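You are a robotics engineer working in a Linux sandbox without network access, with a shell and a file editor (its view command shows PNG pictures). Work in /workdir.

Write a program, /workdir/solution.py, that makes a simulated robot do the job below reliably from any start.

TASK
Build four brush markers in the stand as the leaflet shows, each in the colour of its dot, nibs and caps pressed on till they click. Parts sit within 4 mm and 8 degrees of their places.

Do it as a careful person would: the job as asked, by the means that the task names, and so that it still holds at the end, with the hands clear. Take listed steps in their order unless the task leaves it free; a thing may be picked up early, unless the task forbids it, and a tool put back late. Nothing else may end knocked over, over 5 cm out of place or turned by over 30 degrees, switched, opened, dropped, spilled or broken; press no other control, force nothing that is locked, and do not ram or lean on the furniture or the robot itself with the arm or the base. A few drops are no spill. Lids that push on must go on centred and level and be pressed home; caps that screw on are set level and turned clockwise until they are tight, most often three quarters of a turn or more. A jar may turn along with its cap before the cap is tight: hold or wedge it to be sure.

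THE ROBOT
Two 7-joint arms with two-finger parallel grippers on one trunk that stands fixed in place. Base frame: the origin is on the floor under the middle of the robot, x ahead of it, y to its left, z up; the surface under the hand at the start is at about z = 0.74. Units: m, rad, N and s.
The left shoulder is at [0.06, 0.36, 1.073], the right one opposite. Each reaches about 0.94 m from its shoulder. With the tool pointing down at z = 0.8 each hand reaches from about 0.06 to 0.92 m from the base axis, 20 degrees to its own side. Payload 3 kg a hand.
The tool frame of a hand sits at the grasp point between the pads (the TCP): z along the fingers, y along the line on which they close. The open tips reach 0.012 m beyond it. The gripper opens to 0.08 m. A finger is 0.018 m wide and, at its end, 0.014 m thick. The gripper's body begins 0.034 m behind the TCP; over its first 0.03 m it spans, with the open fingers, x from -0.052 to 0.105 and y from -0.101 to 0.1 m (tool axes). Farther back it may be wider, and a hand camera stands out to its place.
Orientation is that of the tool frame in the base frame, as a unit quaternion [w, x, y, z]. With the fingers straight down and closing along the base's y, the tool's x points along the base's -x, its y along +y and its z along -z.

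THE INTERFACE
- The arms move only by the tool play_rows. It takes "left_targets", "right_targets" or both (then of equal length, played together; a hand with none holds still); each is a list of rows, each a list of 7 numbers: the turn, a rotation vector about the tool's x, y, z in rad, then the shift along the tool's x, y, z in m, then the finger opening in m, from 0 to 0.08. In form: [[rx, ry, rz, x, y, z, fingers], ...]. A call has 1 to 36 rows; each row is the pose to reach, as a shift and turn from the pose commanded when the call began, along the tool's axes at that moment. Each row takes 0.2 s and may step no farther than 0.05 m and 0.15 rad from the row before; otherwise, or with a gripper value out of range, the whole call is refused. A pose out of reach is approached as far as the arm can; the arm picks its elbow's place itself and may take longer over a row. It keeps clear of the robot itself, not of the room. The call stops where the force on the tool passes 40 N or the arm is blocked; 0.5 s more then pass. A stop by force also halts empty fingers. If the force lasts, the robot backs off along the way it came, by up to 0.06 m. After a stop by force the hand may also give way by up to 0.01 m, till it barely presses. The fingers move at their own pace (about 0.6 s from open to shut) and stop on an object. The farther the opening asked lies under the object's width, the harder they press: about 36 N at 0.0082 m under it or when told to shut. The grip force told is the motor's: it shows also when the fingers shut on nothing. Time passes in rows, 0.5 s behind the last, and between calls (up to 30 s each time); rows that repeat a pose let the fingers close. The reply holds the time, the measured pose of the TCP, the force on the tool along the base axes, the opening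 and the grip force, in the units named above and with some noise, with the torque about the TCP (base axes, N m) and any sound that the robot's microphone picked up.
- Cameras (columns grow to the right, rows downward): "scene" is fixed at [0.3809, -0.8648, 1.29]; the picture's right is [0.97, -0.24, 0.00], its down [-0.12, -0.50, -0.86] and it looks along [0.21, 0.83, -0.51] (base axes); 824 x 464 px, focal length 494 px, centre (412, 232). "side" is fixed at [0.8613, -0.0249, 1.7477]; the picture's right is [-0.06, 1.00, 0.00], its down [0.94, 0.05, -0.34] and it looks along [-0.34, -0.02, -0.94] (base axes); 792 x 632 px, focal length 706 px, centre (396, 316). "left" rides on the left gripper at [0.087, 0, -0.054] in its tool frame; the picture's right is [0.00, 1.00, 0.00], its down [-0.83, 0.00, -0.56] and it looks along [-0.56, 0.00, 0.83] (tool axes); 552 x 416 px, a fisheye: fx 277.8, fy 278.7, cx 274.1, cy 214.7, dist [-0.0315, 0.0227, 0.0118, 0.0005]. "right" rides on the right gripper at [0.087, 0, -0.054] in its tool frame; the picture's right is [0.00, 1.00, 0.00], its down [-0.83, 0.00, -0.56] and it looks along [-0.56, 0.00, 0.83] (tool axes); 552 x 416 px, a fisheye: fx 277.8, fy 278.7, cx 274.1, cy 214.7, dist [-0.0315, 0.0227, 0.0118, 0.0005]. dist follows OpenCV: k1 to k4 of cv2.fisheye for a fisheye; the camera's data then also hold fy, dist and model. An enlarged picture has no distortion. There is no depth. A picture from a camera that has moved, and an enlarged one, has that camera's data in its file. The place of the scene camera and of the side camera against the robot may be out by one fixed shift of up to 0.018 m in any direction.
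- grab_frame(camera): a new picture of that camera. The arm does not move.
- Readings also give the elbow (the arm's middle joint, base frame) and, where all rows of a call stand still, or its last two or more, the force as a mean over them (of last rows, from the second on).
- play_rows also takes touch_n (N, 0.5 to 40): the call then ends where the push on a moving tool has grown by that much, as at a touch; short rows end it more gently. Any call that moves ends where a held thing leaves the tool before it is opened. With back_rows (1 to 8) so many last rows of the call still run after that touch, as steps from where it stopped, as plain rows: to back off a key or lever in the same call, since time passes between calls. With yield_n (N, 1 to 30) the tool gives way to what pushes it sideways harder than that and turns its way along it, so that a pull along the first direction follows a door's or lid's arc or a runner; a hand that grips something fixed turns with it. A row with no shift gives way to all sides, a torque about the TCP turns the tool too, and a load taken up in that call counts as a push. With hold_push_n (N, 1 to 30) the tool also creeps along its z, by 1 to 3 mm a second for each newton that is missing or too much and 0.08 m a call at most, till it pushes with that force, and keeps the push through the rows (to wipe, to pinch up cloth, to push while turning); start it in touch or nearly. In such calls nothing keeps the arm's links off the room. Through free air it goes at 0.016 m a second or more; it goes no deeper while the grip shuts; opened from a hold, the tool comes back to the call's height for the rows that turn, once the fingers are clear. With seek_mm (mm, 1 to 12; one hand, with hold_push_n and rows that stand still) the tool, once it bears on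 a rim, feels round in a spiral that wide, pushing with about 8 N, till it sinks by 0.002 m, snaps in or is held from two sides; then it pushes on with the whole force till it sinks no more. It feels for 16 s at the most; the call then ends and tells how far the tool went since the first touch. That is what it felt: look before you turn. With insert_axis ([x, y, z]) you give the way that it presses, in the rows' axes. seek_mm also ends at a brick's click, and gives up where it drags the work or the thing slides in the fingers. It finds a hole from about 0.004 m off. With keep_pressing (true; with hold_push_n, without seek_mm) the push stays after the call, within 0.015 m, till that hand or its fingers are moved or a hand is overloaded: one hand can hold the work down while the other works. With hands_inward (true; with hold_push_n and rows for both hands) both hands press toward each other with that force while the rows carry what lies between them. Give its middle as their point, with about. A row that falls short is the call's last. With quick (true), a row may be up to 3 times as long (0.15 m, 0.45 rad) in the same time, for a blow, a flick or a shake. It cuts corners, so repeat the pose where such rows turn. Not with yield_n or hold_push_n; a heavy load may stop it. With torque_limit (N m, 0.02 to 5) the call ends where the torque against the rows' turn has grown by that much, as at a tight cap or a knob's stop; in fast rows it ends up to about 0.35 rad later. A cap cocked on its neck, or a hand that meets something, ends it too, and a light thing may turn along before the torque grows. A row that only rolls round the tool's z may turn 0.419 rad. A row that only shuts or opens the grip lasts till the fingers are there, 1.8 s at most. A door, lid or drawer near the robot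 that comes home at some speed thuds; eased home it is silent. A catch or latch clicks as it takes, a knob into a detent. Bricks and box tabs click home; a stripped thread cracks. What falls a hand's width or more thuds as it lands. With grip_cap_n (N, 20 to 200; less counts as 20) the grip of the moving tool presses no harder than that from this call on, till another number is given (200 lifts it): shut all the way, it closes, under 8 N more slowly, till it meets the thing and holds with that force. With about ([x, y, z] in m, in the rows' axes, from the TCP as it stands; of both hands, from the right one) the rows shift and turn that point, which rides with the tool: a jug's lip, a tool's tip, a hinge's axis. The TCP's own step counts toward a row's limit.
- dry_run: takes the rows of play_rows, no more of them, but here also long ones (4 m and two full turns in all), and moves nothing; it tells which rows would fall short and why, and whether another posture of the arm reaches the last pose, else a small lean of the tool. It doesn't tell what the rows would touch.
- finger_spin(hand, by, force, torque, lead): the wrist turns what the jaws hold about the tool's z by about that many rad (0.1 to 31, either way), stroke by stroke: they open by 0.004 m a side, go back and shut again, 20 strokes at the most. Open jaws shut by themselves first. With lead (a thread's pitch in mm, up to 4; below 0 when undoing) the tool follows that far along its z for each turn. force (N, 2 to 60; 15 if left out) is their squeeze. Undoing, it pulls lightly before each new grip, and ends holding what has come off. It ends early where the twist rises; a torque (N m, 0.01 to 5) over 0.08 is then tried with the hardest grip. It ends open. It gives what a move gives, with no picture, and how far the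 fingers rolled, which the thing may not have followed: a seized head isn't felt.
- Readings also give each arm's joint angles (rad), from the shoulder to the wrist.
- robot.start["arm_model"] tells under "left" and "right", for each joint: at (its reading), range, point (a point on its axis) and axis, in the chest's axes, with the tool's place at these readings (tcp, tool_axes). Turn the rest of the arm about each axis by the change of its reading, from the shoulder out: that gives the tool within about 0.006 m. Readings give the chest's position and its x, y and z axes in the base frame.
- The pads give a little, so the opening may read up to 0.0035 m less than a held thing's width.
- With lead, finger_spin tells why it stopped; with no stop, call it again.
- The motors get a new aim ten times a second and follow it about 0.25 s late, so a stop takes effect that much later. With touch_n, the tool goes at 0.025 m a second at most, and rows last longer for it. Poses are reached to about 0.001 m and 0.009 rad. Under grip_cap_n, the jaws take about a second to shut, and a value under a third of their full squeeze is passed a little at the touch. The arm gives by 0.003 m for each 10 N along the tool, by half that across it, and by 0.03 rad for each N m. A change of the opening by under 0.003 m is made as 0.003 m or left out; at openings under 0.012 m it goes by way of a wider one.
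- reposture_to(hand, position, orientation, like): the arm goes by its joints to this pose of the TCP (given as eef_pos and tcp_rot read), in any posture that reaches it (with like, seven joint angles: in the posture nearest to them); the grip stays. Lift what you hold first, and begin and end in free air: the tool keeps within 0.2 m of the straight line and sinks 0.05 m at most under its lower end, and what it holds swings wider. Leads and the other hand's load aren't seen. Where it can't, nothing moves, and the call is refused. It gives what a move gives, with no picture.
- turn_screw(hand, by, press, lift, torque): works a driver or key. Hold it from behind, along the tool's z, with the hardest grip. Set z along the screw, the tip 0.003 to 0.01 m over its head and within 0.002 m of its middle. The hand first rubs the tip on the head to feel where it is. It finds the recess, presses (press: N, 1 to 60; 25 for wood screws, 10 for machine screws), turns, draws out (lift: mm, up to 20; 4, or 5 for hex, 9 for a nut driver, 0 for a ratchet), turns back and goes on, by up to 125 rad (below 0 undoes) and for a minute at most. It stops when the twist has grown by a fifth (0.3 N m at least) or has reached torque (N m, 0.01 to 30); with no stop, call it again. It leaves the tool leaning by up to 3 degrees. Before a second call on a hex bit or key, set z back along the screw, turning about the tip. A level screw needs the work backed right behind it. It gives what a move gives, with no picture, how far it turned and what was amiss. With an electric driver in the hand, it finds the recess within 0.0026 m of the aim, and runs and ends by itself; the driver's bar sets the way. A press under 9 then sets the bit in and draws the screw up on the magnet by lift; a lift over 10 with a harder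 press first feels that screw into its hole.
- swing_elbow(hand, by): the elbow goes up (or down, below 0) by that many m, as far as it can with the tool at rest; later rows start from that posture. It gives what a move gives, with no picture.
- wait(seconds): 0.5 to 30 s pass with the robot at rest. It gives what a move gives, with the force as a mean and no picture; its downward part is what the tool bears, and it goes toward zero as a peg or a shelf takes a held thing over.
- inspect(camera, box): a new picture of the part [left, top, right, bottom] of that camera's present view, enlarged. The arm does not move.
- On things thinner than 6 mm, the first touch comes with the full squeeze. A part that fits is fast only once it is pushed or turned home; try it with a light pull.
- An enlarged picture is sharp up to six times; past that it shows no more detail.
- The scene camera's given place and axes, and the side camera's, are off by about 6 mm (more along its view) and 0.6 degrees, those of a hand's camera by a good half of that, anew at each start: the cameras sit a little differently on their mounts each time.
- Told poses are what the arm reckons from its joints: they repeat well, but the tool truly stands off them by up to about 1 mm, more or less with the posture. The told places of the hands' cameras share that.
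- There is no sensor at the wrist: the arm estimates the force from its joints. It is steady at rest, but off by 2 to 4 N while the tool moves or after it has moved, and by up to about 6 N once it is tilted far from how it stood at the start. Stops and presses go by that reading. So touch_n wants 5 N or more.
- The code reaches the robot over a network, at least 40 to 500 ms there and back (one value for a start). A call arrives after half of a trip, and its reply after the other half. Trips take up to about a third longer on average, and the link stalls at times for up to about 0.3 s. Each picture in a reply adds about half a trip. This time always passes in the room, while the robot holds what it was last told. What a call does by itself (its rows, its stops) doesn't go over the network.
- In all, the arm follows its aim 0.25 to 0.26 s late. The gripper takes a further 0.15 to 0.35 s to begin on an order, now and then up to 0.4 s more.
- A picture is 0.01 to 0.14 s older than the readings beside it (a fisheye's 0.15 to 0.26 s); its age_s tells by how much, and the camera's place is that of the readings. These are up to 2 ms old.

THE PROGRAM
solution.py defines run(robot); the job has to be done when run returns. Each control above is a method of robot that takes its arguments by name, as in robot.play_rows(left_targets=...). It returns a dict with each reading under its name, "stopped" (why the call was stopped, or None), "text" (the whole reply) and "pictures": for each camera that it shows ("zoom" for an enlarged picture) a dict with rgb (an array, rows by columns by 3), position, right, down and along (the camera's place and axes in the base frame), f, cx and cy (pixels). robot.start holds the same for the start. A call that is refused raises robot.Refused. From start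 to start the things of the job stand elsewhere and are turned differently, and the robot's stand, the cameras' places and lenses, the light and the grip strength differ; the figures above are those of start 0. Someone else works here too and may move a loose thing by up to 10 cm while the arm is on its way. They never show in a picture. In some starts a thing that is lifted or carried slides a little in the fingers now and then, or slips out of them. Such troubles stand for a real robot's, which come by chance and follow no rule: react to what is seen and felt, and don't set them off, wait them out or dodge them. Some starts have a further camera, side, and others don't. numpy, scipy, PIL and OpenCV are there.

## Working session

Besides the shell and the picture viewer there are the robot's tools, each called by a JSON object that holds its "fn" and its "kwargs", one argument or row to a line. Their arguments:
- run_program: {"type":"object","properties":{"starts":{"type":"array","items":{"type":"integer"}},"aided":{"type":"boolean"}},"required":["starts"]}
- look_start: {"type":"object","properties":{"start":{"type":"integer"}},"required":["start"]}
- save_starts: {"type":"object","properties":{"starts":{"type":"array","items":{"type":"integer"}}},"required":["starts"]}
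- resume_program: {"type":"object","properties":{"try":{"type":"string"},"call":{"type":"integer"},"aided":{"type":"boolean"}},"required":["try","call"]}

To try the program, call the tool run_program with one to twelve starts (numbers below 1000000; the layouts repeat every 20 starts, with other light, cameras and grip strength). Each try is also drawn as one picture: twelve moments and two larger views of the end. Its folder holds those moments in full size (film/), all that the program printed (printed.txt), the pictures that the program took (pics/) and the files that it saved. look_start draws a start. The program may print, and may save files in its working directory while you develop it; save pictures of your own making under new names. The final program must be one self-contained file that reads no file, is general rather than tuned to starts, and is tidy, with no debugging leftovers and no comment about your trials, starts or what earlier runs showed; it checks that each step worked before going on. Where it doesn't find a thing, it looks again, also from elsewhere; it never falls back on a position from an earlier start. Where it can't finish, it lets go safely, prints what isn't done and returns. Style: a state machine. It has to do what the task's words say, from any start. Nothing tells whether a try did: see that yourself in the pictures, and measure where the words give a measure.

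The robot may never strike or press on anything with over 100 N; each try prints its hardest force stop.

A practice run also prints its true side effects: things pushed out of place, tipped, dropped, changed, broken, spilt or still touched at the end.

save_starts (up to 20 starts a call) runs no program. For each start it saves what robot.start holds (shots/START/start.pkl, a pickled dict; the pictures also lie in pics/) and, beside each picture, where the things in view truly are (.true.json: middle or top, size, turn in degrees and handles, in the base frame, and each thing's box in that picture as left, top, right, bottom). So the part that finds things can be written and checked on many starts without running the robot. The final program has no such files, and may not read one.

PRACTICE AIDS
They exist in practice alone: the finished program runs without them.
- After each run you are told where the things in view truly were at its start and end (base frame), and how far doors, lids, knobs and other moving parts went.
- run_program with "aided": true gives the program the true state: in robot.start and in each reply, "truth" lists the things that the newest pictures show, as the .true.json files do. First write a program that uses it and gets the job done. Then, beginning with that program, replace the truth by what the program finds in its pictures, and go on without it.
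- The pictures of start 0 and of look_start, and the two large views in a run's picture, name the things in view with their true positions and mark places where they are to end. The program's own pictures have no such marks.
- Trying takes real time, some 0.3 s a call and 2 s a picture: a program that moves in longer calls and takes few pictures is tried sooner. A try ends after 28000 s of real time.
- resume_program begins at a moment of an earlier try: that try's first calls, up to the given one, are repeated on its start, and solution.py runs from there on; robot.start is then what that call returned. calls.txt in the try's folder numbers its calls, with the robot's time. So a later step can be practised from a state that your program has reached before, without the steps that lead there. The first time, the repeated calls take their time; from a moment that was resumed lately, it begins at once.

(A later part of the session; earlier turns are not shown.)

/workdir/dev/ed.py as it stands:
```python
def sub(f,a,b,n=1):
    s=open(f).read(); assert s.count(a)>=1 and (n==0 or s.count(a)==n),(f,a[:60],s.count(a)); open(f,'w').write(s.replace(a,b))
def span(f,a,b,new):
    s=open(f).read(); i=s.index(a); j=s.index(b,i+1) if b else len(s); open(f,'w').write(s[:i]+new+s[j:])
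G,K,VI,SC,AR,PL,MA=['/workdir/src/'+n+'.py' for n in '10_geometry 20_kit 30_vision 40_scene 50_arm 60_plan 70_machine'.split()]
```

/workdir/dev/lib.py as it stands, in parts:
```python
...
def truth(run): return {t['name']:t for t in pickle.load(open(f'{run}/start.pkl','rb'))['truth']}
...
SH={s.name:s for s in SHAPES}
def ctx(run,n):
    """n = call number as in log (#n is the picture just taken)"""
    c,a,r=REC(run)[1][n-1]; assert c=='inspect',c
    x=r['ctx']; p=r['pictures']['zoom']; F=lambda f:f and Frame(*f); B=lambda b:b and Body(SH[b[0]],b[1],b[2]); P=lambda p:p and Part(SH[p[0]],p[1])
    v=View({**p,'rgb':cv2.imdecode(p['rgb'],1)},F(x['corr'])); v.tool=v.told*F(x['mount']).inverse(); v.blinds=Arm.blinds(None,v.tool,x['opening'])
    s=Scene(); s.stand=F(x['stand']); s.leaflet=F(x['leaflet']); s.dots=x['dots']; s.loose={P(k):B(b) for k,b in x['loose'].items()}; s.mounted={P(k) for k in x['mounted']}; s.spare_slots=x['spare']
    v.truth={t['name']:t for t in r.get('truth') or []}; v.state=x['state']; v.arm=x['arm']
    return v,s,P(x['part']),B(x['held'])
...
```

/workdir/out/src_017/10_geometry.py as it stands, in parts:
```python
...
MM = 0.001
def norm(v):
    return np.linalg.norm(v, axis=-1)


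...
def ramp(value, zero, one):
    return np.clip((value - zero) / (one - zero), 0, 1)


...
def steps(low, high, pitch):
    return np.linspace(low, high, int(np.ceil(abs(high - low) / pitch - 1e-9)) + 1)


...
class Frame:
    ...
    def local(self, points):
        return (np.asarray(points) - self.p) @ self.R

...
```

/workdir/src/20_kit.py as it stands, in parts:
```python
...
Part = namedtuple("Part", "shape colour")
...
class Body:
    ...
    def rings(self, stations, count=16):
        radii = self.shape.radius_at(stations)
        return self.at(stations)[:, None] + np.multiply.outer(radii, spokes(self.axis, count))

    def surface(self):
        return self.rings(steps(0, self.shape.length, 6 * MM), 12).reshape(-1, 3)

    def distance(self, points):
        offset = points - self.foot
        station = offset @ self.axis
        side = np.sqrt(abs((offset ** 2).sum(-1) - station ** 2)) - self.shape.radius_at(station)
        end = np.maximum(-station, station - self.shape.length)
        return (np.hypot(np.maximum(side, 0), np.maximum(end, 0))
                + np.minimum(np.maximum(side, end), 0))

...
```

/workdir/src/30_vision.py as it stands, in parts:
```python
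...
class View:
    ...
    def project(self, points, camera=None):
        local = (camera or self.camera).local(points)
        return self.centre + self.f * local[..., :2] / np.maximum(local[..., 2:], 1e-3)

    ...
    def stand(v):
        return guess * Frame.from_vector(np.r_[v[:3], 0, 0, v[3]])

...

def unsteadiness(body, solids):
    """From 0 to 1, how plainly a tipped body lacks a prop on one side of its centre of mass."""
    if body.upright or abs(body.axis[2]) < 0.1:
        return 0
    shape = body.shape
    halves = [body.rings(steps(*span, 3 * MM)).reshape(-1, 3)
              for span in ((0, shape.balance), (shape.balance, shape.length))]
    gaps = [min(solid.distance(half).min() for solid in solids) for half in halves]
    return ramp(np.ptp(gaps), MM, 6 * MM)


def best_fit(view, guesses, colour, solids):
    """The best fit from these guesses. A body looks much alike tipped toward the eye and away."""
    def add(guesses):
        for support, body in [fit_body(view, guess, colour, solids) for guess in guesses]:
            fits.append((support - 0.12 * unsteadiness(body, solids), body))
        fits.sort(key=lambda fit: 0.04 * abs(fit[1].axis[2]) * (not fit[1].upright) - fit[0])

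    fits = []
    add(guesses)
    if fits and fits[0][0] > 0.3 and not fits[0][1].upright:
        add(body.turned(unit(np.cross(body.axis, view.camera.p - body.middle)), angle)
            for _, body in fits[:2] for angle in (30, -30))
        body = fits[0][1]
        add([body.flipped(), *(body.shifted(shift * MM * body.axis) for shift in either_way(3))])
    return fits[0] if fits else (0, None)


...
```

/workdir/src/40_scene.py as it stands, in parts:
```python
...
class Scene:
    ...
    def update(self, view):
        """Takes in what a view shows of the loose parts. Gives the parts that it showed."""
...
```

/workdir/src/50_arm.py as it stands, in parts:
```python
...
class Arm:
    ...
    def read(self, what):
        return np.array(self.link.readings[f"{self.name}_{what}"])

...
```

```bash
cd /workdir && sed -n 1,100p src/30_vision.py; cat src/40_scene.py
```

```text
# ------------------------------------------------------------------ vision

SURE = 0.6      # how well a contour has to be met for a thing to count as found
LIKELY = 0.45   # the same for a thing that is just where it is expected
PATCH_HEIGHT = 9 * MM
COMPASS = [direction(azimuth) for azimuth in range(0, 360, 10)]


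def camera_frame(picture):
    axes = np.stack([picture[name] for name in ("right", "down", "along")], 1)
    return Frame(picture["position"], Rotation.from_matrix(axes).as_matrix())


def sample(image, pixels):
    pixels = np.clip(np.atleast_2d(pixels), -9999, 9999).astype(np.float32)
    if pixels.ndim == 2:
        return sample(image, pixels[None])[0]
    return cv2.remap(image, pixels, None, cv2.INTER_LINEAR)


def hues(shades):
    return cv2.cvtColor(np.float32(shades).reshape(1, -1, 3), cv2.COLOR_RGB2HSV)[0, :, 0]


class View:
    """A picture without distortion, with the camera's place and what blocks its sight."""

    def __init__(self, picture, correction=Frame()):
        self.rgb = picture["rgb"].astype(np.float32)
        self.told = camera_frame(picture)
        self.camera = self.told * correction
        self.f = picture["f"]
        self.centre = np.array([picture["cx"], picture["cy"]]) - 0.5
        self.size = np.array(self.rgb.shape[1::-1])
        self.tool = None
        self.blinds = []
        self.likenesses = {}

    @cached_property
    def smooth(self):
        return cv2.GaussianBlur(self.rgb, (0, 0), 0.8)

    @cached_property
    def hsv(self):
        """Hue, saturation and value; the saturation of nearly black pixels is played down."""
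        return cv2.split(cv2.cvtColor(self.smooth + 4, cv2.COLOR_RGB2HSV))

    def likeness(self, colour):
        """For each pixel, from 0 to 1, how much it looks like a part of this colour."""
        if colour not in self.likenesses:
            hue, stray, least, fall, _ = COLOURS[colour]
            off = (self.hsv[0] - hue + 180) % 360 - 180
            self.likenesses[colour] = (ramp(abs(off), stray + 5, stray - 5)
                                       * ramp(self.hsv[1] + fall * off, least - 0.12, least + 0.06))
        return self.likenesses[colour]

    def project(self, points, camera=None):
        local = (camera or self.camera).local(points)
        return self.centre + self.f * local[..., :2] / np.maximum(local[..., 2:], 1e-3)

    def scale(self, point):
        """Pixels to the metre at that point."""
        return self.f / max(self.camera.local(point)[2], 0.02)

    def shows(self, points, solids=(), border=3):
        pixels = self.project(points)
        seen = ((pixels > border) & (pixels < self.size - 1 - border)).all(-1)
        for solid in [*self.blinds, *solids]:
            seen[seen] = ~solid.hides(self.camera.p, points[seen])
        return seen

    def normals(self, points, tangents, outward=None):
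        pixels = self.project(points)
        normals = unit(self.project(points + 1e-4 * tangents) - pixels)[:, ::-1] * [1, -1]
        if outward is not None:
            normals *= np.sign(((self.project(points + 1e-4 * outward) - pixels)
                                * normals).sum(1, keepdims=True))
        return pixels, normals

    def edges(self, pixels, normals, reach, fitness=lambda spots: 1):
        """The best edge within reach along each normal, and whether there is one."""
        count = int(2 * reach) + 3
        offsets = np.arange(-count, count + 1) / 2
        lines = pixels[:, None] + normals[:, None] * offsets[:, None]
        shades = sample(self.smooth, lines)
        slope = norm(shades[:, 4:] - shades[:, :-4])
        offsets = offsets[2:-2]
        merit = slope / (slope + 15) * (1 - 0.3 * (offsets / reach) ** 2) * fitness(lines[:, 2:-2])
        peak = (slope[:, 1:-1] >= slope[:, :-2]) & (slope[:, 1:-1] >= slope[:, 2:])
        merit = merit[:, 1:-1] * peak
        rows, best = np.arange(len(pixels)), merit.argmax(1)
        before, at, after = (slope[rows, best + k] for k in range(3))
        shift = np.clip((before - after) / np.minimum(before - 2 * at + after, -1e-6), -1, 1) / 4
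        found = (merit[rows, best] > 0.13) & (at > 5)
        return pixels + normals * (offsets[best + 1] + shift)[:, None], found

    def plan(self, image, frame, xs, ys):
        """The image as seen on the x-y plane of a frame: rows along x, columns along y."""
        return sample(image, self.project(frame(grid(xs, ys)[:, :, 0])))

# --------------------------------------------------------------- the scene

class Scene:
    """What has been seen of the workplace."""

    def __init__(self):
        self.stand = None
        self.leaflet = None
        self.dots = tuple(COLOURS)
        self.loose = {}
        self.mounted = set()
        self.spare_slots = list(SLOTS)
        self.bumps = []             # where fingers have met something unseen

    def fixtures(self):
        """The blocks to keep off, the leaflet last. What hasn't been seen gets a wide berth."""
        if not self.stand:
            return [Box(Frame(), (250, 2000), (-2000, 2000), (0, 990))]
        edge = self.leaflet or self.stand * Frame([0.14, 0, TABLE_TOP])
        half = LEAFLET_WIDTH / 2 + 3 if self.leaflet else 450
        sheet = Box(edge * Frame(R=turn(Y, LEAFLET_LEAN)), (-4, 120), (-half, half),
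                    (0, LEAFLET_HEIGHT))
        return [Box(self.stand, *ranges) for ranges in FIXTURES] + [sheet]

    def hole(self, part):
        return self.stand(HOLES[self.dots.index(part.colour)])

    def seat(self, part):
        return Body(part.shape, self.hole(part) + part.shape.seat * Z, Z)

    def on_seat(self, part):
        body, seat = self.loose[part], self.seat(part)
        return norm(body.middle - seat.middle) < 4 * MM and degrees_between(body.axis, Z) < 6

    def bodies(self):
        return {**self.loose, **{part: self.seat(part) for part in self.mounted}}

    def solids(self, but=None):
        spares = [Body(CARTRIDGE, self.stand(slot), Z) for slot in self.spare_slots if self.stand]
        others = [body for part, body in self.bodies().items() if part != but]
        return self.fixtures() + spares + others

    def in_the_open(self, part, eye):
        """Whether little hides the part from the eye, leaving aside what it stands in."""
        body, solids = self.loose[part], self.solids(part)
        points = (body.at(steps(0.1, 1, 0.05) * part.shape.length)
                  + 0.9 * part.shape.radius * square_to(body.axis, eye - body.middle))
        hidden = np.any([solid.hides(eye, points) for solid in solids], 0)
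        outside = np.all([solid.distance(points) > 0 for solid in solids], 0)
        return (hidden & outside).sum() <= 0.2 * outside.sum()

    def in_sight(self, view, body, solids):
        """Whether the view shows enough of the body, and enough from the side, to judge it."""
        if abs(unit(body.middle - view.camera.p) @ body.axis) > 0.88:
            return False
        points = body.contour(view.camera.p)[0]
        return view.shows(points).mean() > 0.85 and view.shows(points, solids).mean() > 0.25

    def floors(self, points, rim=0.0):
        """The heights of the blocks' tops at each of the points, NaN where a block isn't."""
        return np.array([np.where((abs(box.frame.local(points)) < box.half + rim)[:, :2].all(1),
                                  box.frame.p[2] + box.half[2], np.nan) for box in self.fixtures()[:-1]])

    def floor(self, point, rim=0.0):
        return np.nanmax(self.floors(point[None], rim), initial=0)

    def fallen(self, body):
        """The body as it would be had it fallen straight down."""
        return body.shifted(min(self.floor(body.middle) - body.surface()[:, 2].min(), 0) * Z)

    def settled(self, part, body, eye):
        """A lying body levelled unless it may be propped up, and moved in depth till it rests."""
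        if abs(body.axis[2]) > 0.6:
            return body
        stations = steps(0, body.shape.length, 2 * MM)
        uneven = np.ptp(np.nanmax(self.floors(body.at(stations), 6 * MM), 0)) > MM
        crowded = any(other.distance(body.surface()).min() < 2 * MM
                      for key, other in self.loose.items() if key != part)
        if abs(body.axis[2]) < 0.06 or not (uneven or crowded):
            body = Body.around(body.shape, body.middle, square_to(Z, body.axis))
        keel = body.at(stations) - np.outer(body.shape.radius_at(stations), square_to(body.axis, Z))
        ray = body.middle - eye
        doubt = 0.018 * abs(ray[2]) + MM
        gaps = keel[:, 2] - self.floors(keel)
        gap = gaps[gaps > -doubt].min(initial=np.inf)
        return body.shifted(ray * gap / abs(ray[2])) if gap < doubt + 8 * MM * (not crowded) else body

    def confirm(self, view, part):
        """Whether the view shows the part about where it is thought to be, then measured anew."""
        guesses = [self.loose[part]] if part in self.loose else []
        support, body = best_fit(view, guesses, part.colour, self.solids(part))
        if support > SURE:
            self.loose[part] = self.settled(part, body, view.camera.p)
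        return support > SURE

    def update(self, view):
        """Takes in what a view shows of the loose parts. Gives the parts that it showed."""
        seen = {part: self.settled(part, body, view.camera.p)
                for colour in COLOURS for part, body in self.detect(view, colour)}
        self.loose = {part: body for part, body in self.loose.items()
                      if coloured(view, view.likeness(part.colour), body) > 0.2
                      or not self.in_sight(view, body, self.solids(part))}
        for new in seen.values():
            self.loose = {part: body for part, body in self.loose.items()
                          if new.distance(body.middle) > 0}
            self.spare_slots = [slot for slot in self.spare_slots
                                if norm(self.stand(slot) - new.foot) > 12 * MM]
        self.loose.update(seen)
        return seen

    def detect(self, view, colour):
        """The loose parts of a colour that the view shows, each with its body."""
        likeness = view.likeness(colour).copy()
        shapes = [shape for shape in SHAPES if Part(shape, colour) not in self.mounted]
        fixed = self.fixtures() + [self.seat(part) for part in self.mounted]
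        solids = fixed + [body for part, body in self.loose.items() if part.colour != colour]

        def erase(points):
            if view.shows(points).any():
                fill_hull(likeness, view.project(points), 0)

        def levelled(body):
            """A guess made on the board, moved in depth to each top there, and tipped over edges."""
            ray = body.middle + abs(body.axis[2]) * body.shape.length / 2 * Z - view.camera.p
            for top in TOPS:
                other = body.shifted(ray * (top - BOARD_TOP) / ray[2])
                low, high = (self.floor(other.middle, rim) for rim in (-0.01, 0.01))
                if low - 5 * MM < self.stand.p[2] + top < high + MM:
                    yield other
            step = self.floor(body.at(body.shape.length)) - self.floor(body.foot)
            if abs(step) > 3 * MM:
                yield Body.around(body.shape, body.middle, 0.45 * body.shape.length * body.axis + step * Z)

        def candidates():
            places = [self.seat(Part(shapes[0], colour))]
            if CARTRIDGE in shapes:
                places += [Body(CARTRIDGE, slot, Z) for slot in self.stand(SLOTS)]
            yield from ([body] for body in places if coloured(view, likeness, body) > 0.15)
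            plane = self.stand.shifted((BOARD_TOP + PATCH_HEIGHT) * Z)
            for guesses in spot_bodies(view, likeness, plane, shapes):
                yield [body for guess in guesses for body in levelled(guess)]

        def convincing(support, body):
            """A part that has been seen elsewhere needs more support."""
            if support < SURE or not (has_hue(view, body, colour, fixed)
                                      and self.in_sight(view, body, fixed)):
                return False
            known = self.loose.get(Part(body.shape, colour), body)
            return support > 0.76 or norm(known.middle - body.middle) < 0.02

        for dots, normal in ((TOP_DOTS, Z), (FRONT_DOTS, X)):
            erase(self.stand(dots[self.dots.index(colour)] + 1.25 * DOT_RADIUS * spokes(normal, 12)))
        for shape in set(SHAPES) - set(shapes):
            erase(self.seat(Part(shape, colour)).surface())
        while shapes:
            fits = (best_fit(view, [body for body in guesses if self.in_sight(view, body, fixed)],
                             colour, solids) for guesses in candidates())
            found = next((body for support, body in fits if convincing(support, body)), None)
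            if not found:
                return
            shapes.remove(found.shape)
            erase(found.surface())
            yield Part(found.shape, colour), found
```

```bash
cd /workdir && cat dev/d4.py dev/d1.py dev/lib.py; timeout 300 python3 dev/d4.py 017_60#278
```

```text
exec(open('dev/lib.py').read())
_fb=fit_body; O=[]; ims=[]
def fit_body(*a):
    r=_fb(*a)
    if a[2]==p.colour: O.append(f'{r[1].shape.name[:3]} {a[1].axis.round(1).tolist()}>{r[1].axis.round(2).tolist()} {r[0]*100:.0f} e{norm(a[1].middle-t)*1e3:.0f}>{norm(r[1].middle-t)*1e3:.0f}'.replace(', ',',').replace('0.','.'))
    return r
for a in sys.argv[1:]:
    R,n=a.split('#'); v,s,p,h=ctx(R.replace('_','_start'),int(n)); T=next(t for m,t in v.truth.items() if p.colour in m and p.shape.name in m)
    t=np.array(T['centre']); O.clear(); s.update(v); print(a,T['centre'],T['yaw'],T['tilt'],v.project(t).round(),' | '.join(o for o in O if int(o.split('>')[-1])<40))
# re-run blind detection on recorded pictures; compare with truth
exec(open('dev/lib.py').read())
from multiprocessing import Pool
def one(R):
    o=[]; E=[]
    for n in photos(R,sys.argv[2].split(',')):
        v,s,p,h=ctx(R,n)
        if v.state=='survey' and not s.leaflet: continue
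        seen=s.update(v)
        if v.state=='locate' and p not in seen: o.append(f'#{n} miss {p.colour[:2]}.{p.shape.name[:3]}'+'(conf)'*int(s.confirm(v,p)))
        for k,b in seen.items():
            t=next((t for m,t in v.truth.items() if k.colour in m and k.shape.name in m),None)
            e=norm(b.middle-t['centre'])*1e3 if t else 99; E.append(min(e,10))
            if e>3.5: o.append(f'#{n} {k.colour[:2]}.{k.shape.name[:3]} {e:.0f}')
    return f'{R} n{len(E)} {np.mean(E):.2f} '+'; '.join(o[:12])
with Pool(2) as P:
    for l in P.imap(one,[r[5:] for r in sorted(glob.glob(f'runs/{sys.argv[1]}*')) if os.path.exists(r+'/rec.pkl')]): print(l)
import glob,pickle,time,sys,json,os
for _f in sorted(glob.glob('/workdir/src/*.py')): exec(compile(open(_f).read(),_f,'exec'))
np.set_printoptions(precision=4,suppress=True,linewidth=170)
def L(run,tag): return pickle.load(open(f'{run}/{tag}.pkl','rb'))
def truth(run): return {t['name']:t for t in pickle.load(open(f'{run}/start.pkl','rb'))['truth']}
def true_origin(run): return np.array(truth(run)['yellow ink cartridge']['centre'])-[.7,.281,.8]+[.648,-.08,.796]
def tile(ims,cols,path='out/a.jpg',h=None):
    if h: ims=[cv2.resize(np.clip(i,0,255).astype(np.uint8),(int(i.shape[1]*h/i.shape[0]),h),interpolation=cv2.INTER_AREA) for i in ims]
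    rows=[np.hstack(ims[i:i+cols]) for i in range(0,len(ims),cols)]; W=max(r.shape[1] for r in rows)
    cv2.imwrite(path,np.clip(np.vstack([np.pad(r,((0,0),(0,W-r.shape[1]),(0,0))) for r in rows]),0,255).astype(np.uint8)[...,::-1])
def cal(run,h): return [Frame(*f) for f in pickle.load(open('out/cal.pkl','rb'))[run,h]]
def V(run,tag,h=None):
    h=h or ('left' if 'left' in tag or tag in('rack','holder') else 'right')
    return View(L(run,tag)[0],cal(run,h)[1])

def draw(view,bodies,im=None,solids=(),col=(0,255,0),k=1):
    im=cv2.resize(np.clip(view.rgb,0,255).astype(np.uint8),None,fx=k,fy=k) if im is None else im
    for b in bodies:
        p=b.contour(view.camera.p)[0]; p=p[view.shows(p,[b,*solids])]
        for u in view.project(p): cv2.circle(im,tuple(np.round(((u+.5)*k-.5)*16).astype(int).tolist()),12,col,-1,cv2.LINE_AA,4)
    return im
def drawbox(view,boxes,im=None,k=1,col=(0,255,0)):
    im=cv2.resize(np.clip(view.rgb,0,255).astype(np.uint8),None,fx=k,fy=k,interpolation=cv2.INTER_CUBIC) if im is None else im
    for b in boxes:
        c=b.frame(np.array(list(product((-1,1),repeat=3)))*b.half)
        if view.camera.local(c)[:,2].min()<.01: continue
        u=np.round(((view.project(c)+.5)*k-.5)*16).astype(int)
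        for i in range(8):
            for j in (1,2,4):
                if not i&j: cv2.line(im,tuple(u[i].tolist()),tuple(u[i|j].tolist()),col,1,cv2.LINE_AA,4)
    return im
def shot(s): return pickle.load(open(f'shots/{s}/start.pkl','rb'))
def shot_truth(s):
    T={}
    for f in glob.glob(f'shots/{s}/pics/*.true.json')+glob.glob(f'shots/{s+20}/pics/*.true.json')+glob.glob(f'shots/{s+40}/pics/*.true.json'):
        for t in json.load(open(f))['things']: T[t['name']]=t
    return T
def shot_origin(s): return np.array(shot_truth(s)['yellow ink cartridge']['centre'])-[.7,.281,.8]+[.648,-.08,.796]
@lru_cache(4)
def REC(run): return pickle.load(open(glob.glob(f'/workdir/runs/{run}')[0]+'/rec.pkl','rb'))
SH={s.name:s for s in SHAPES}
def ctx(run,n):
    """n = call number as in log (#n is the picture just taken)"""
    c,a,r=REC(run)[1][n-1]; assert c=='inspect',c
    x=r['ctx']; p=r['pictures']['zoom']; F=lambda f:f and Frame(*f); B=lambda b:b and Body(SH[b[0]],b[1],b[2]); P=lambda p:p and Part(SH[p[0]],p[1])
    v=View({**p,'rgb':cv2.imdecode(p['rgb'],1)},F(x['corr'])); v.tool=v.told*F(x['mount']).inverse(); v.blinds=Arm.blinds(None,v.tool,x['opening'])
    s=Scene(); s.stand=F(x['stand']); s.leaflet=F(x['leaflet']); s.dots=x['dots']; s.loose={P(k):B(b) for k,b in x['loose'].items()}; s.mounted={P(k) for k in x['mounted']}; s.spare_slots=x['spare']
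    v.truth={t['name']:t for t in r.get('truth') or []}; v.state=x['state']; v.arm=x['arm']
    return v,s,P(x['part']),B(x['held'])
def photos(run,state=None): return [i+1 for i,(c,a,r) in enumerate(REC(run)[1]) if c=='inspect' and not isinstance(r,str) and (state is None or r['ctx']['state'] in state)]
def residuals(v,b,colour,solids,size=700,gain=8):
    px=1/v.scale(b.middle); P,T,O,Gl=b.contour(v.camera.p,max(3*px,.0015),[s for s in solids if isinstance(s,Body) and s.distance(b.surface()).min()<.008]); seen=v.shows(P,solids); u,nr=v.normals(P,T,O)
    def ce(sp):
        like=lambda o:sample(v.likeness(colour),sp+o*nr[:,None])
        return np.maximum(np.maximum(np.max([like(-1.5),like(-3),.7*like(-max(5,1.8*MM/px))],0),Gl)-.85*like(3),0)
    e,f=v.edges(u,nr,max(.8e-3/px,1.5),ce)
    c=(u.min(0)+u.max(0))/2; h=(u.max(0)-u.min(0)).max()/2+20; k=size/2/h; M=np.array([[k,0,-k*(c[0]-h)],[0,k,-k*(c[1]-h)]])
    im=cv2.warpAffine((255*(np.clip(v.rgb,0,255)/255)**.7).astype(np.uint8),M,(size,size),flags=cv2.INTER_CUBIC); t=lambda p:tuple(((p*k+M[:,2])*16).round().astype(int).tolist())
    for a,b_,s,ff in zip(u,e,seen,f):
        if s: cv2.circle(im,t(a),24,(0,255,0) if ff else (255,0,255),-1,cv2.LINE_AA,4)
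        if s and ff: cv2.line(im,t(a),t(a+gain*(b_-a)),(255,0,0),1,cv2.LINE_AA,4)
    return im
class FR:
    class Refused(Exception): pass
    def __init__(s,st): s.start=st
def state_at(run,n):
    """builder with readings after call n and scene of the last picture"""
    st,rec=REC(run); b=Builder(FR(st)); b.link.readings=[r for c,a,r in rec[:n] if not isinstance(r,str) and 'left_eef_pos' in r][-1]
    v,b.scene,p,b.held=ctx(run,max(k for k in photos(run) if k<=n)); b.jobs=[p]
    for a in b.arms: a.pose=a.measured_pose(); a.opening=float(a.read('opening'))
    b.arm=b.arms[v.arm=='left']; return b
def nearest(arm,pose,op,solids,k=4):
    return sorted((round(float(s.distance(pose(c)).min())*1e3,1),j,s.shape.name if isinstance(s,Body) else str(i)) for i,s in enumerate(solids) for j,c in enumerate(arm.shell(round(op,3))[0]))[:k]
def track(run,name,a,b):
    return [(i+1,r.get('clock'),t['centre'],t['yaw']) for i,(c,_,r) in enumerate(REC(run)[1]) if a<=i+1<=b and not isinstance(r,str) for t in r.get('truth') or [] if all(w in t['name'] for w in name.split())]
017_60#278 [0.767, -0.401, 0.762] 34.0 89 [279. 295.] nib [-.6,.8,.0]>[-.61,.79,.04] 35 e4>3 | nib [-.6,.8,.0]>[-.59,.8,.05] 43 e14>12 | nib [-.6,.7,.5]>[-.59,.66,.46] 28 e4>3 | nib [.6,-.8,.0]>[.61,-.79,-.01] 37 e2>3 | nib [.6,-.8,.0]>[.61,-.79,-.01] 34 e14>15 | nib [.6,-.7,-.5]>[.59,-.65,-.49] 30 e2>3 | cap [.6,-.8,.0]>[.59,-.8,.02] 64 e3>4 | cap [.6,-.8,.0]>[.59,-.81,.06] 62 e14>4 | cap [.6,-.7,-.5]>[.6,-.68,-.42] 35 e3>2 | cap [-.6,.8,.0]>[-.6,.8,.02] 94 e2>2 | cap [-.6,.8,.0]>[-.6,.8,.02] 84 e14>13 | cap [-.6,.7,.5]>[-.6,.67,.44] 65 e2>2 | cap [-.6,.6,.5]>[-.59,.65,.47] 64 e2>2 | cap [-.4,.8,-.5]>[-.49,.77,-.4] 58 e2>2 | cap [-.6,.6,.5]>[-.63,.68,.38] 69 e13>5 | cap [-.4,.8,-.5]>[-.44,.78,-.44] 62 e13>13 | cap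 [.6,-.8,-.0]>[.59,-.8,.02] 63 e4>4 | cap [-.6,.8,.0]>[-.6,.8,.02] 94 e2>2 | cap [-.6,.8,.0]>[-.6,.8,.02] 93 e2>2 | cap [-.6,.8,.0]>[-.6,.8,.02] 94 e4>2
```

```bash
cd /workdir && cat > dev/d4.py <<'E'
exec(open('dev/lib.py').read())
_fb=fit_body; O=[]; ims=[]
def fit_body(*a):
    r=_fb(*a)
    if a[2]==p.colour and r[1].shape is p.shape: O.append(f'{a[1].axis.round(1).tolist()}>{r[1].axis.round(2).tolist()} {r[0]*100:.0f} u{unsteadiness(r[1],a[3]):.1f} g{min(x.distance(r[1].surface()).min() for x in a[3])*1e3:.0f} e{norm(a[1].middle-t)*1e3:.0f}>{norm(r[1].middle-t)*1e3:.0f}'.replace(', ',',').replace('0.','.'))
    return r
for a in sys.argv[1:]:
    R,n,*w=a.split('#'); v,s,p,h=ctx(R.replace('_','_start'),int(n))
    if w: p=Part(SH[w[1]],w[0])
    T=next(t for m,t in v.truth.items() if p.colour in m and p.shape.name in m)
    t=np.array(T['centre']); O.clear(); seen=s.update(v); print(a,T['centre'],T['yaw'],T['tilt'],v.project(t).round(),s.stand.local(t),' | '.join(o for o in O if int(o.split('>')[-1])<40 and int(o.split()[1])>60))
    if p in seen: print('->',seen[p].middle,seen[p].axis)
E
timeout 300 python3 dev/d4.py 017_60#278#teal#nib 015_37#438#teal#cap
```

```text
017_60#278#teal#nib [0.766, -0.348, 0.761] 100.0 90 [435. 286.] [ 0.1184 -0.2677 -0.0345] [1.0,.2,.0]>[.98,.18,-.0] 94 u.0 g-1 e1>2 | [1.0,.2,.0]>[.98,.17,.03] 97 u.0 g-12 e13>13 | [.9,.1,.5]>[.84,.05,.54] 91 u1.0 g-17 e13>13 | [.9,.1,.5]>[.87,.05,.5] 85 u1.0 g-13 e2>4 | [1.0,.2,.0]>[.98,.17,.05] 97 u.0 g-13 e13>13 | [1.0,.2,.0]>[.98,.17,.05] 97 u.0 g-14 e14>14 | [1.0,.2,.0]>[.98,.17,.05] 97 u.0 g-12 e13>12
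-> [ 0.7701 -0.3461  0.7481] [0.9853 0.1708 0.    ]
015_37#438#teal#cap [0.762, 0.106, 0.762] -108.0 91 [284. 287.] [ 0.1134  0.0369 -0.0348] [.9,-.4,.0]>[.95,-.33,-.01] 90 u.0 g-0 e2>2 | [.9,-.4,.0]>[.93,-.36,.07] 91 u.0 g-10 e15>11 | [.9,-.4,.1]>[.94,-.35,.04] 89 u.0 g-8 e11>8 | [.9,-.4,.1]>[.93,-.35,.05] 91 u.0 g-9 e12>9 | [.9,-.4,.1]>[.94,-.34,.03] 86 u.0 g-6 e10>6
-> [0.7695 0.1099 0.7529] [ 0.9322 -0.356   0.0654]
```

```bash
cd /workdir && python3 - <<'E'
exec(open('dev/ed.py').read())
s=open(VI).read()
a=s.index('def unsteadiness'); b=s.index('def best_fit')
s=s[:a]+'''def unrest(body, solids):
    """From 0 to 1, how plainly a body can't lie so: sunk into something, or tipped with no prop."""
    if body.upright:
        return 0
    shape = body.shape
    halves = [body.rings(steps(*span, 3 * MM)).reshape(-1, 3)
              for span in ((0, shape.balance), (shape.balance, shape.length))]
    gaps = [min(solid.distance(half).min() for solid in solids) for half in halves]
    tipped = abs(body.axis[2]) > 0.1
    return max(ramp(-min(gaps), 3 * MM, 10 * MM), tipped * ramp(np.ptp(gaps), MM, 6 * MM))


'''+s[b:]
s=s.replace('unsteadiness(','unrest(')
open(VI,'w').write(s)
E
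sed -i 's/unsteadiness/unrest/' dev/d4.py
timeout 300 python3 dev/d4.py 017_60#278#teal#nib 015_37#438#teal#cap | grep -e '->'; grep -n "best_fit\|fit_body" src/*.py
```

```text
-> [ 0.766  -0.3491  0.7601] [0.9835 0.181  0.    ]
-> [0.7617 0.1077 0.7633] [ 0.9455 -0.3257  0.    ]
src/30_vision.py:307:def fit_body(view, body, colour, solids, pallor=0.0, doubts=None):
src/30_vision.py:368:def best_fit(view, guesses, colour, solids):
src/30_vision.py:371:        for support, body in [fit_body(view, guess, colour, solids) for guess in guesses]:
src/40_scene.py:91:        support, body = best_fit(view, guesses, part.colour, self.solids(part))
src/40_scene.py:156:            fits = (best_fit(view, [body for body in guesses if self.in_sight(view, body, fixed)],
src/70_machine.py:130:            return fit_body(view, guess, self.part.colour, solids, PALLOR, near(guess, reach, angle))
src/70_machine.py:155:            support, barrel = fit_body(view, scene.seat(base), part.colour, scene.solids(base) + solids)
src/70_machine.py:426:        support, body = fit_body(view, scene.seat(part), part.colour, scene.solids(part))
```

```bash
cd /workdir && cat src/70_machine.py
```

```text
# -------------------------------------------------------- the state machine

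PATIENCE = 10                   # setbacks with one part before it is left
DELAYS = 4                      # how often it is come back to
PALLOR = 0.4 * MM               # how much of a held part's flanks may mirror the fingers
NUDGES = np.array([0 * X, -X, Y, -Y, X]) * 1.2 * MM

# Sights of the workplace: the middle in the stand's frame, distance, radius and slant.
Sight = namedtuple("Sight", "middle distance radius slant")
SURVEY = [Sight((0.05, 0.273, 0.01), 0.22, 0.13, 58)] + [
    Sight((x, y, BOARD_TOP), 0.32, 0.17, 5)
    for y, xs in ((0.28, (-0.12, 0.1)), (0.04, (0.1, -0.13)), (-0.2, (-0.13, 0.1)), (-0.43, (0.1, -0.13)))
    for x in xs]


class Builder:
    """Each state does one step, checks it, and returns the state that comes next."""

    def __init__(self, robot):
        self.link = Link(robot)
        self.arms = [Arm(self.link, name) for name in ("right", "left")]
        self.arm = None             # the arm at work; the other one is parked
        self.scene = Scene()
        self.jobs = []              # the parts that are still to be mounted, in their order
        self.held = None            # the part in the fingers, in the tool's frame
        self.move = None            # the move that has been planned for it
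        self.drop = 0.0             # how high over its seat that move lets it go
        self.last_seen = None
        self.clicked = False
        self.troubles = Counter()
        self.complaints = []

    def run(self):
        state = self.find_stand
        while state:
            try:
                state = state()
            except (Setback, ArithmeticError, LookupError, ValueError, cv2.error) as setback:
                state = self.recover(setback)

    @property
    def part(self):
        return self.jobs[0]

    @property
    def early(self):
        """Whether the part is only to be put aside for now, because its turn comes later."""
        return self.part in self.jobs[1:]

    @property
    def setbacks(self):
        return self.troubles["setback", self.part, self.early]

    # Moving and looking

    def arms_for(self, point):
        return sorted(self.arms, key=lambda arm: norm(point - arm.shoulder) - 0.1 * (arm is self.arm))

    def park(self, arm):
        outward = np.sign(arm.shoulder[1])
        pose = Frame(arm.shoulder + [0.27, 0.2 * outward, 0.04], hand_axes(20 * outward, 0))
        if norm(arm.pose.p - pose.p) > 0.01:
            arm.travel(pose, arm.posture(pose, []), self.scene.solids())

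    def use(self, arm):
        self.park(self.arms[arm is self.arms[0]])
        if arm.datum.any() and self.arm.datum.any():
            self.scene.stand = self.scene.stand.shifted(arm.datum - self.arm.datum)
        self.arm = arm

    def go_over(self, move, rise):
        self.arm.travel(move.pose.shifted(rise * Z), move.posture, self.scene.solids(), self.held)

    def look(self, arms, point, distance, radius, slant, swing=0, subject=None):
        """A picture of a point from about that slant and swing, with the subject in plain view."""
        solids = self.scene.solids()
        slants = sorted(range(5, 66, 10), key=lambda other: abs(other - slant))
        for arm, yaw, slant in product(arms, swing + np.array(either_way(35, 70)), slants):
            yaw = yaw + 0.5 * arm.bearing(point)
            eye = point - distance * direction(yaw, slant - 90)
            R = hand_axes(yaw, 0.8 * slant - 18)
            pose = Frame(eye - R @ arm.mount.p, R)
            if subject and not self.scene.in_the_open(subject, eye):
                continue
            posture = arm.posture(pose, solids)
            if posture is not None and arm.is_clear(pose, WIDE_OPEN, solids, 0.015):
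                self.use(arm)
                arm.travel(pose, posture, solids, self.held)
                return arm.photograph(point, radius)
        return None

    def view_sight(self, sight, slant=0, swing=0):
        point = self.scene.stand(sight.middle)
        view = self.look(self.arms_for(point), point, sight.distance, sight.radius,
                         sight.slant + slant, swing)
        return self.scene.update(view) if view else {}

    def view_stand(self, arm, distance, slant, swing):
        """A view of the stand with the stand as it shows there, or None."""
        scene = self.scene
        view = self.look([arm], scene.stand.p, distance, 0.64 * distance, slant, swing)
        if not view:
            return None
        if self.held:
            view.blinds.append(self.held.moved(view.tool))
        _, spotted = spot_stand(view, scene.stand, (0.17, 0.25), either_way(*range(3, 19, 3)))
        for guess in (spotted, scene.stand):
            markers = [scene.seat(part).moved(guess * scene.stand.inverse()) for part in scene.mounted]
            stand, support = fit_stand(view, guess, markers)
            if support > SURE:
                return view, stand
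        return None

    def feel_stand(self):
        """The height of the stand's top, felt lightly with the fingertips, or None."""
        arm, stand, solids = self.arm, self.scene.stand, self.scene.solids()
        pose = stand * Frame(FINGERTIP * Z, hand_axes(0, 0))
        arm.set_fingers(0)
        arm.travel(pose.shifted(HOVER * Z), arm.posture(pose, solids, HOVER), solids)
        self.sink(pose.shifted(7 * MM * Z))
        touched = arm.glide(pose.shifted(-9 * MM * Z), pace=MM / 2, touch_n=TOUCH)
        height = arm.pose.p[2] - FINGERTIP
        arm.move(pose.shifted(HOVER * Z))
        arm.set_fingers(WIDE_OPEN)
        return height if touched and abs(height - stand.p[2]) < 6 * MM else None

    def measure_held(self, view):
        """The held part as the view shows it, whether or not it has slid in the fingers."""
        def fit(guess, reach=7 * MM, angle=0.15):
            return fit_body(view, guess, self.part.colour, solids, PALLOR, near(guess, reach, angle))

        solids, expected = self.scene.solids(), self.held.moved(view.tool)
        support, body = fit(expected, 3 * MM, 0.03)
        if support < 0.78 or fit(expected)[1].apart(expected) > 2.5 * MM:
            slid = [self.held.shifted(slide * MM * self.held.axis).moved(Frame(R=turn(Y, tip)))
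                    for slide in either_way(5, 10, 15, 20) for tip in either_way(7, 15, 28)]
            fits = [fit(guess.moved(view.tool)) for guess in [*slid, self.held.flipped()]]
            other = fit(max(fits, key=lambda fit: fit[0])[1])
            if other[0] > support + (0.04 if other[1].axis @ body.axis > 0 else 0.1):
                support, body = other
        if support < SURE:
            return None
        body = body.facing(expected.axis)
        self.held = body.moved(view.tool.inverse())
        return body

    def measure_seat(self, view, solids):
        """The part's seat as the view shows the hole or the barrel under it, or None."""
        scene, part = self.scene, self.part
        if part.shape is BARREL:
            stand, support = fit_stand(view, scene.stand, [*scene.bodies().values(), *solids])
            seat = scene.seat(part).moved(stand * scene.stand.inverse())
        else:
            base = Part(BARREL, part.colour)
            support, barrel = fit_body(view, scene.seat(base), part.colour, scene.solids(base) + solids)
            shift = barrel.at(BARREL.length) - scene.seat(base).at(BARREL.length)
            seat = scene.seat(part).shifted(shift)
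        return seat if support > LIKELY else None

    def sink(self, pose):
        """Lowers the hand gently to a pose. Gives how far over it something was touched."""
        arm = self.arm
        if not arm.glide(pose, pace=3 * MM, touch_n=TOUCH):
            return 0.0
        if self.held and arm.is_empty():
            raise Setback("it slipped out of the fingers")
        arm.move(arm.pose.shifted(MM * Z))
        return arm.pose.p[2] - pose.p[2]

    def let_go(self, opening):
        self.last_seen = self.held.moved(self.arm.pose).middle
        self.held = None
        self.arm.set_fingers(opening)
        self.arm.move(self.arm.pose.shifted((HOVER + 5 * MM) * Z), pace=0.012)

    # Getting ready

    def find_stand(self):
        for arm, x, z in product(self.arms, (0.6, 0.45, 0.75), (0.796, 0.766, 0.826)):
            plane = Frame([x, 0.15 * arm.shoulder[1], z])
            if view := self.look([arm], plane.p, 0.45, 0.33, 5):
                _, guess = spot_stand(view, plane, (0.33, 0.4), range(-45, 46, 3))
                stand, support = fit_stand(view, guess)
                if support > SURE:
                    self.scene.stand = stand
                    return self.calibrate
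        raise Setback("the stand wasn't found")

    def calibrate(self):
        for arm in self.arms:
            sightings = [self.view_stand(arm, 0.22, slant, swing)
                         for slant, swing in ((45, 0), (20, -60), (5, 0), (20, 60))]
            sightings = [sighting for sighting in sightings if sighting]
            if len(sightings) < 3:
                raise Setback(f"the {arm.name} camera doesn't show the stand well")
            views, stands = zip(*sightings)
            self.scene.stand, _ = calibrate(views, stands)
            self.scene.stand, arm.correction = calibrate(views, stands, self.feel_stand())
            self.scene.dots, arm.datum = read_dots(views, stands), self.scene.stand.p
        return self.survey

    def survey(self):
        scene = self.scene
        point = scene.stand([0.22, 0, TABLE_TOP])
        for slant in (25, 45):
            if not scene.leaflet and (view := self.look(self.arms_for(point), point, 0.45, 0.4, slant)):
                correlation, edge = spot_leaflet(view, scene.stand)
                scene.leaflet = edge if correlation > 0.5 else None
        for sight in SURVEY:
            self.view_sight(sight)
        return self.list_jobs

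    def list_jobs(self):
        """The leaflet's order, after putting aside what standing markers would shut in."""
        scene = self.scene
        parts = [Part(shape, colour) for shape in SHAPES for colour in scene.dots]
        solids = [*scene.fixtures(), Box(scene.stand, *MARKERS)]
        self.jobs = [part for part in parts if part.shape.clicks and part in scene.loose
                     and not has_room(self.arms, scene.loose[part], solids)] + parts
        return self.next_part

    # Fetching a part

    def next_part(self):
        self.last_seen, self.clicked, self.scene.bumps = None, False, []
        return self.locate if self.jobs else self.finish

    def locate(self):
        scene, part = self.scene, self.part
        if part not in scene.loose:
            return self.search
        body = scene.loose[part]
        self.last_seen = body.middle
        view = self.look(self.arms_for(body.middle), body.middle, 0.22, 0.085,
                         55 if body.upright else 15, either_way(35)[self.setbacks % 3], part)
        if not view or not (part in scene.update(view) or scene.confirm(view, part)):
            scene.loose.pop(part, None)
            raise Setback("it wasn't where it had been seen")
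        return self.choose

    def search(self):
        sights = SURVEY
        if self.last_seen is not None:
            spot = self.scene.stand.local(self.last_seen) * [1, 1, 0] + BOARD_TOP * Z
            sights = [Sight(spot, 0.3, 0.16, 5), Sight(spot + 0.04 * Z, 0.26, 0.13, 50),
                      *sorted(SURVEY, key=lambda sight: norm(sight.middle - spot))]
        for (slant, swing), sight in product(((0, 0), (30, 45), (30, -45)), sights):
            if self.part in self.view_sight(sight, slant, swing):
                return self.locate
        return self.give_up("it wasn't found")

    def choose(self):
        """Picks the plainest way to get at the part."""
        scene, part = self.scene, self.part
        if scene.on_seat(part) and (self.clicked or not part.shape.clicks):
            return self.tick_off
        arms = self.arms_for(scene.loose[part].middle)
        if plan := plan_grasp(arms, scene, part):
            return partial(self.approach, *plan)
        self.count_detour()
        if other := hindrance(arms, scene, part, self.jobs[1:]):
            self.jobs.insert(0, other)
            return self.next_part
        if plan := plan_squaring(arms, scene, part):
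            return partial(self.approach, *plan)
        if plan := plan_shove(arms, scene, part):
            return partial(self.shove, *plan)
        scene.bumps = []
        if plan := plan_grasp(arms, scene, part, least_bite=0):
            return partial(self.approach, *plan)
        if self.count("block") % 3:
            raise Setback("no hand can get at it")
        return self.give_up("no hand can get at it")

    def approach(self, arm, held, move):
        scene, part = self.scene, self.part
        planned = held.moved(move.pose)
        self.use(arm)
        arm.set_fingers(move.opening)
        self.go_over(move, HOVER)
        arm.move(arm.pose)
        view = arm.photograph(planned.middle, 0.06)
        if not scene.confirm(view, part) and part not in scene.update(view):
            raise Setback("it was gone when the hand got there")
        body = scene.loose[part].facing(planned.axis)
        self.move = move._replace(pose=planned.motion_to(body) * move.pose)
        if (body.apart(planned) > 6 * MM
                or not arm.is_clear(self.move.pose, move.opening, scene.solids(), -1.5 * MM)):
            self.count_detour()
            return self.choose
        return partial(self.reach_down, held)

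    def reach_down(self, held):
        arm = self.arm
        if self.sink(self.move.pose) > 3.5 * MM:
            self.scene.bumps += [Box(arm.pose.shifted(-0.019 * Z), *block)
                                 for block in finger_blocks(arm.opening)[:2]]
            arm.move(self.move.pose.shifted(HOVER * Z))
            raise Setback("the fingers met something on the way down")
        return self.square if 10 < skew_of(held) < 80 else partial(self.grasp, held)

    def square(self):
        """Turns the part on the spot, by closing the fingers loosely on it."""
        arm = self.arm
        for opening in steps(arm.opening, 2 * self.part.shape.radius + 2 * MM, 5 * MM):
            arm.set_fingers(opening)
            if arm.read("opening") > opening + 1.5 * MM:
                break
        arm.set_fingers(self.move.opening)
        arm.move(arm.pose.shifted(HOVER * Z), pace=0.012)
        return self.locate

    def shove(self, arm, move, way):
        self.use(arm)
        arm.set_fingers(0)
        self.go_over(move, HOVER)
        if self.sink(move.pose) < 4 * MM:
            arm.glide(arm.pose.shifted(way), pace=2 * MM, touch_n=TOUCH)
            self.scene.loose[self.part] = self.scene.loose[self.part].shifted(way)
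        arm.move(arm.pose.shifted(HOVER * Z - 2 * MM * unit(way)), pace=0.012)
        return self.locate

    def grasp(self, held):
        arm, scene, part = self.arm, self.scene, self.part
        seated = scene.on_seat(part)
        arm.set_fingers(0)
        self.held = held
        if abs(arm.read("opening") + MM - width_of(held)) > 2.5 * MM:
            self.let_go(self.move.opening)
            raise Setback("the fingers didn't close on it")
        del scene.loose[part]
        if seated:
            return self.press
        arm.move(arm.pose.shifted(HOVER * Z), pace=0.008)
        return self.carry

    def lay_down(self):
        arm = self.arm
        plan = laying(arm, self.arms_for(arm.pose.p), self.scene, self.part, self.held)
        if not plan:
            raise Setback("there is no place to lay it down")
        body, move = plan
        self.go_over(move, HOVER)
        self.sink(move.pose)
        self.scene.loose[self.part] = body
        self.let_go(move.opening)
        if self.early:
            return self.put_off
        self.count_detour()
        return self.locate

    # Mounting it

    def carry(self):
        shape = self.part.shape
        self.move = mounting(self.arm, self.scene, self.part, self.held)
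        if self.early or not self.move:
            return self.lay_down
        self.drop = self.held.moved(self.move.pose).foot[2] - self.scene.seat(self.part).foot[2]
        self.go_over(self.move, shape.stroke + HOVER - self.drop)
        return self.align

    def align(self):
        arm, shape = self.arm, self.part.shape
        arm.move(arm.pose)
        for _ in range(4):
            top, bottom = self.held.moved(arm.pose).at(shape.length), self.scene.hole(self.part)
            radius = norm(top - bottom) / 2 + (0.03 if shape is BARREL else 0.004)
            view = arm.photograph((top + bottom) / 2, radius)
            before = self.held
            body = self.measure_held(view)
            if not body:
                return self.lay_down
            if self.held.apart(before) > 3 * MM:
                self.count_detour()
                return self.carry
            seat = self.measure_seat(view, [body])
            if not seat:
                return self.refind_stand
            ready = seat.shifted((shape.stroke + 4 * MM) * Z)
            arm.move(body.motion_to(ready) * arm.pose, pace=0.008, rest=2)
            if shape is BARREL or body.apart(ready) < 2 * MM:
                return self.insert
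        raise Setback("it couldn't be lined up")

    def refind_stand(self):
        for slant, swing in ((5, 0), (25, 40), (25, -40)):
            if sighting := self.view_stand(self.arm, 0.34, slant, swing):
                self.scene.stand = sighting[1]
                break
        raise Setback("its seat wasn't where it had been seen")

    def insert(self):
        """Lowers the part to its seat. Where it lands on a rim, it is tried again close by."""
        arm, shape = self.arm, self.part.shape
        ready, clicks = arm.pose, self.link.clicks
        for nudge in NUDGES * (1 + self.setbacks % 2):
            if nudge.any():
                arm.move(ready.shifted(nudge), pace=0.008)
            short = self.sink(arm.pose.shifted((self.drop - shape.stroke - 4 * MM) * Z))
            self.clicked = self.link.clicks > clicks
            if self.clicked or short < 5 * MM:
                return self.press if shape.clicks and not self.clicked else self.release
        arm.move(ready.shifted(HOVER / 2 * Z), pace=0.008)
        raise Setback("it didn't go in")

    def press(self):
        arm = self.arm
        resting, clicks = arm.pose, self.link.clicks
        for depth in steps(3 * MM, 18 * MM, 1.5 * MM):
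            stopped = arm.glide(resting.shifted(-depth * Z), pace=MM)
            self.clicked = self.link.clicks > clicks
            if self.clicked or stopped:
                break
        arm.glide(resting.shifted(-MM * Z), pace=4 * MM)
        return self.release

    def release(self):
        self.scene.loose[self.part] = self.scene.seat(self.part)
        self.let_go(self.move.opening)
        return self.check

    def check(self):
        scene, part = self.scene, self.part
        view = self.arm.photograph(scene.hole(part) + 0.045 * Z, 0.055)
        support, body = fit_body(view, scene.seat(part), part.colour, scene.solids(part))
        if support > SURE:
            scene.loose[part] = body
        if support < SURE or not scene.on_seat(part):
            raise Setback("it doesn't sit in its place")
        if part.shape.clicks and not self.clicked:
            if self.count("silence") < 3:
                raise Setback("it didn't click")
            self.complaints.append(f"the {part.colour} {part.shape.name}: no click was heard")
        return self.tick_off

    def tick_off(self):
        del self.scene.loose[self.part]
        self.scene.mounted.add(self.jobs.pop(0))
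        return self.next_part

    # Trouble, and the end

    def count(self, trouble):
        key = (trouble, self.part, self.early) if self.jobs else trouble
        self.troubles[key] += 1
        return self.troubles[key]

    def count_detour(self):
        if self.count("detour") > PATIENCE:
            raise Setback("it couldn't be got into a good grip")

    def recover(self, setback):
        count = self.count("setback")
        if not self.jobs:
            self.complaints = [str(setback)] * (count > 2)
            return self.finish if self.complaints else self.find_stand
        if self.held and self.arm.is_empty():
            self.scene.loose[self.part] = self.scene.fallen(self.held.moved(self.arm.pose))
            self.held = None
        if count > PATIENCE + 2 * bool(self.held):
            return partial(self.give_up, setback)
        if self.held:
            return self.carry if count % 3 and count < PATIENCE else self.lay_down
        return self.locate

    def put_off(self):
        """Leaves the part till its turn."""
        part = self.part
        while self.jobs.count(part) > 1:
            self.jobs.remove(part)
        return self.next_part

    def give_up(self, reason):
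        """Lets other markers go ahead, which may clear the way. With none left, leaves this one out."""
        if self.held:
            self.set_down()
        if self.early:
            return self.put_off
        part = self.part
        ahead = [other for other in self.jobs if other.colour != part.colour][:3]
        if ahead and self.count("delay") <= DELAYS:
            self.jobs = ahead + [other for other in self.jobs if other not in ahead]
            del self.troubles["setback", part, False], self.troubles["detour", part, False]
        else:
            self.complaints.append(f"the {part.colour} {part.shape.name}: {reason}")
            self.jobs = [other for other in self.jobs if other.colour != part.colour]
        return self.next_part

    def set_down(self):
        """Lowers the held part on the spot till it touches, and lets it go."""
        with suppress(Setback):
            self.sink(self.arm.pose.shifted(-0.3 * Z))
        with suppress(Setback):
            self.let_go(width_of(self.held) + GAPS[-1])

    def finish(self):
        for arm in self.arms:
            try:
                self.park(arm)
            except Setback as setback:
                self.complaints.append(str(setback))
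        for colour in COLOURS:
            missing = [shape.name for shape in SHAPES if Part(shape, colour) not in self.scene.mounted]
            print(f"Not done: the {colour} marker lacks its {', '.join(missing)}." if missing
                  else f"The {colour} marker is built.")
        for complaint in self.complaints:
            print(f"Trouble: {complaint}.")


def run(robot):
    Builder(robot).run()
```

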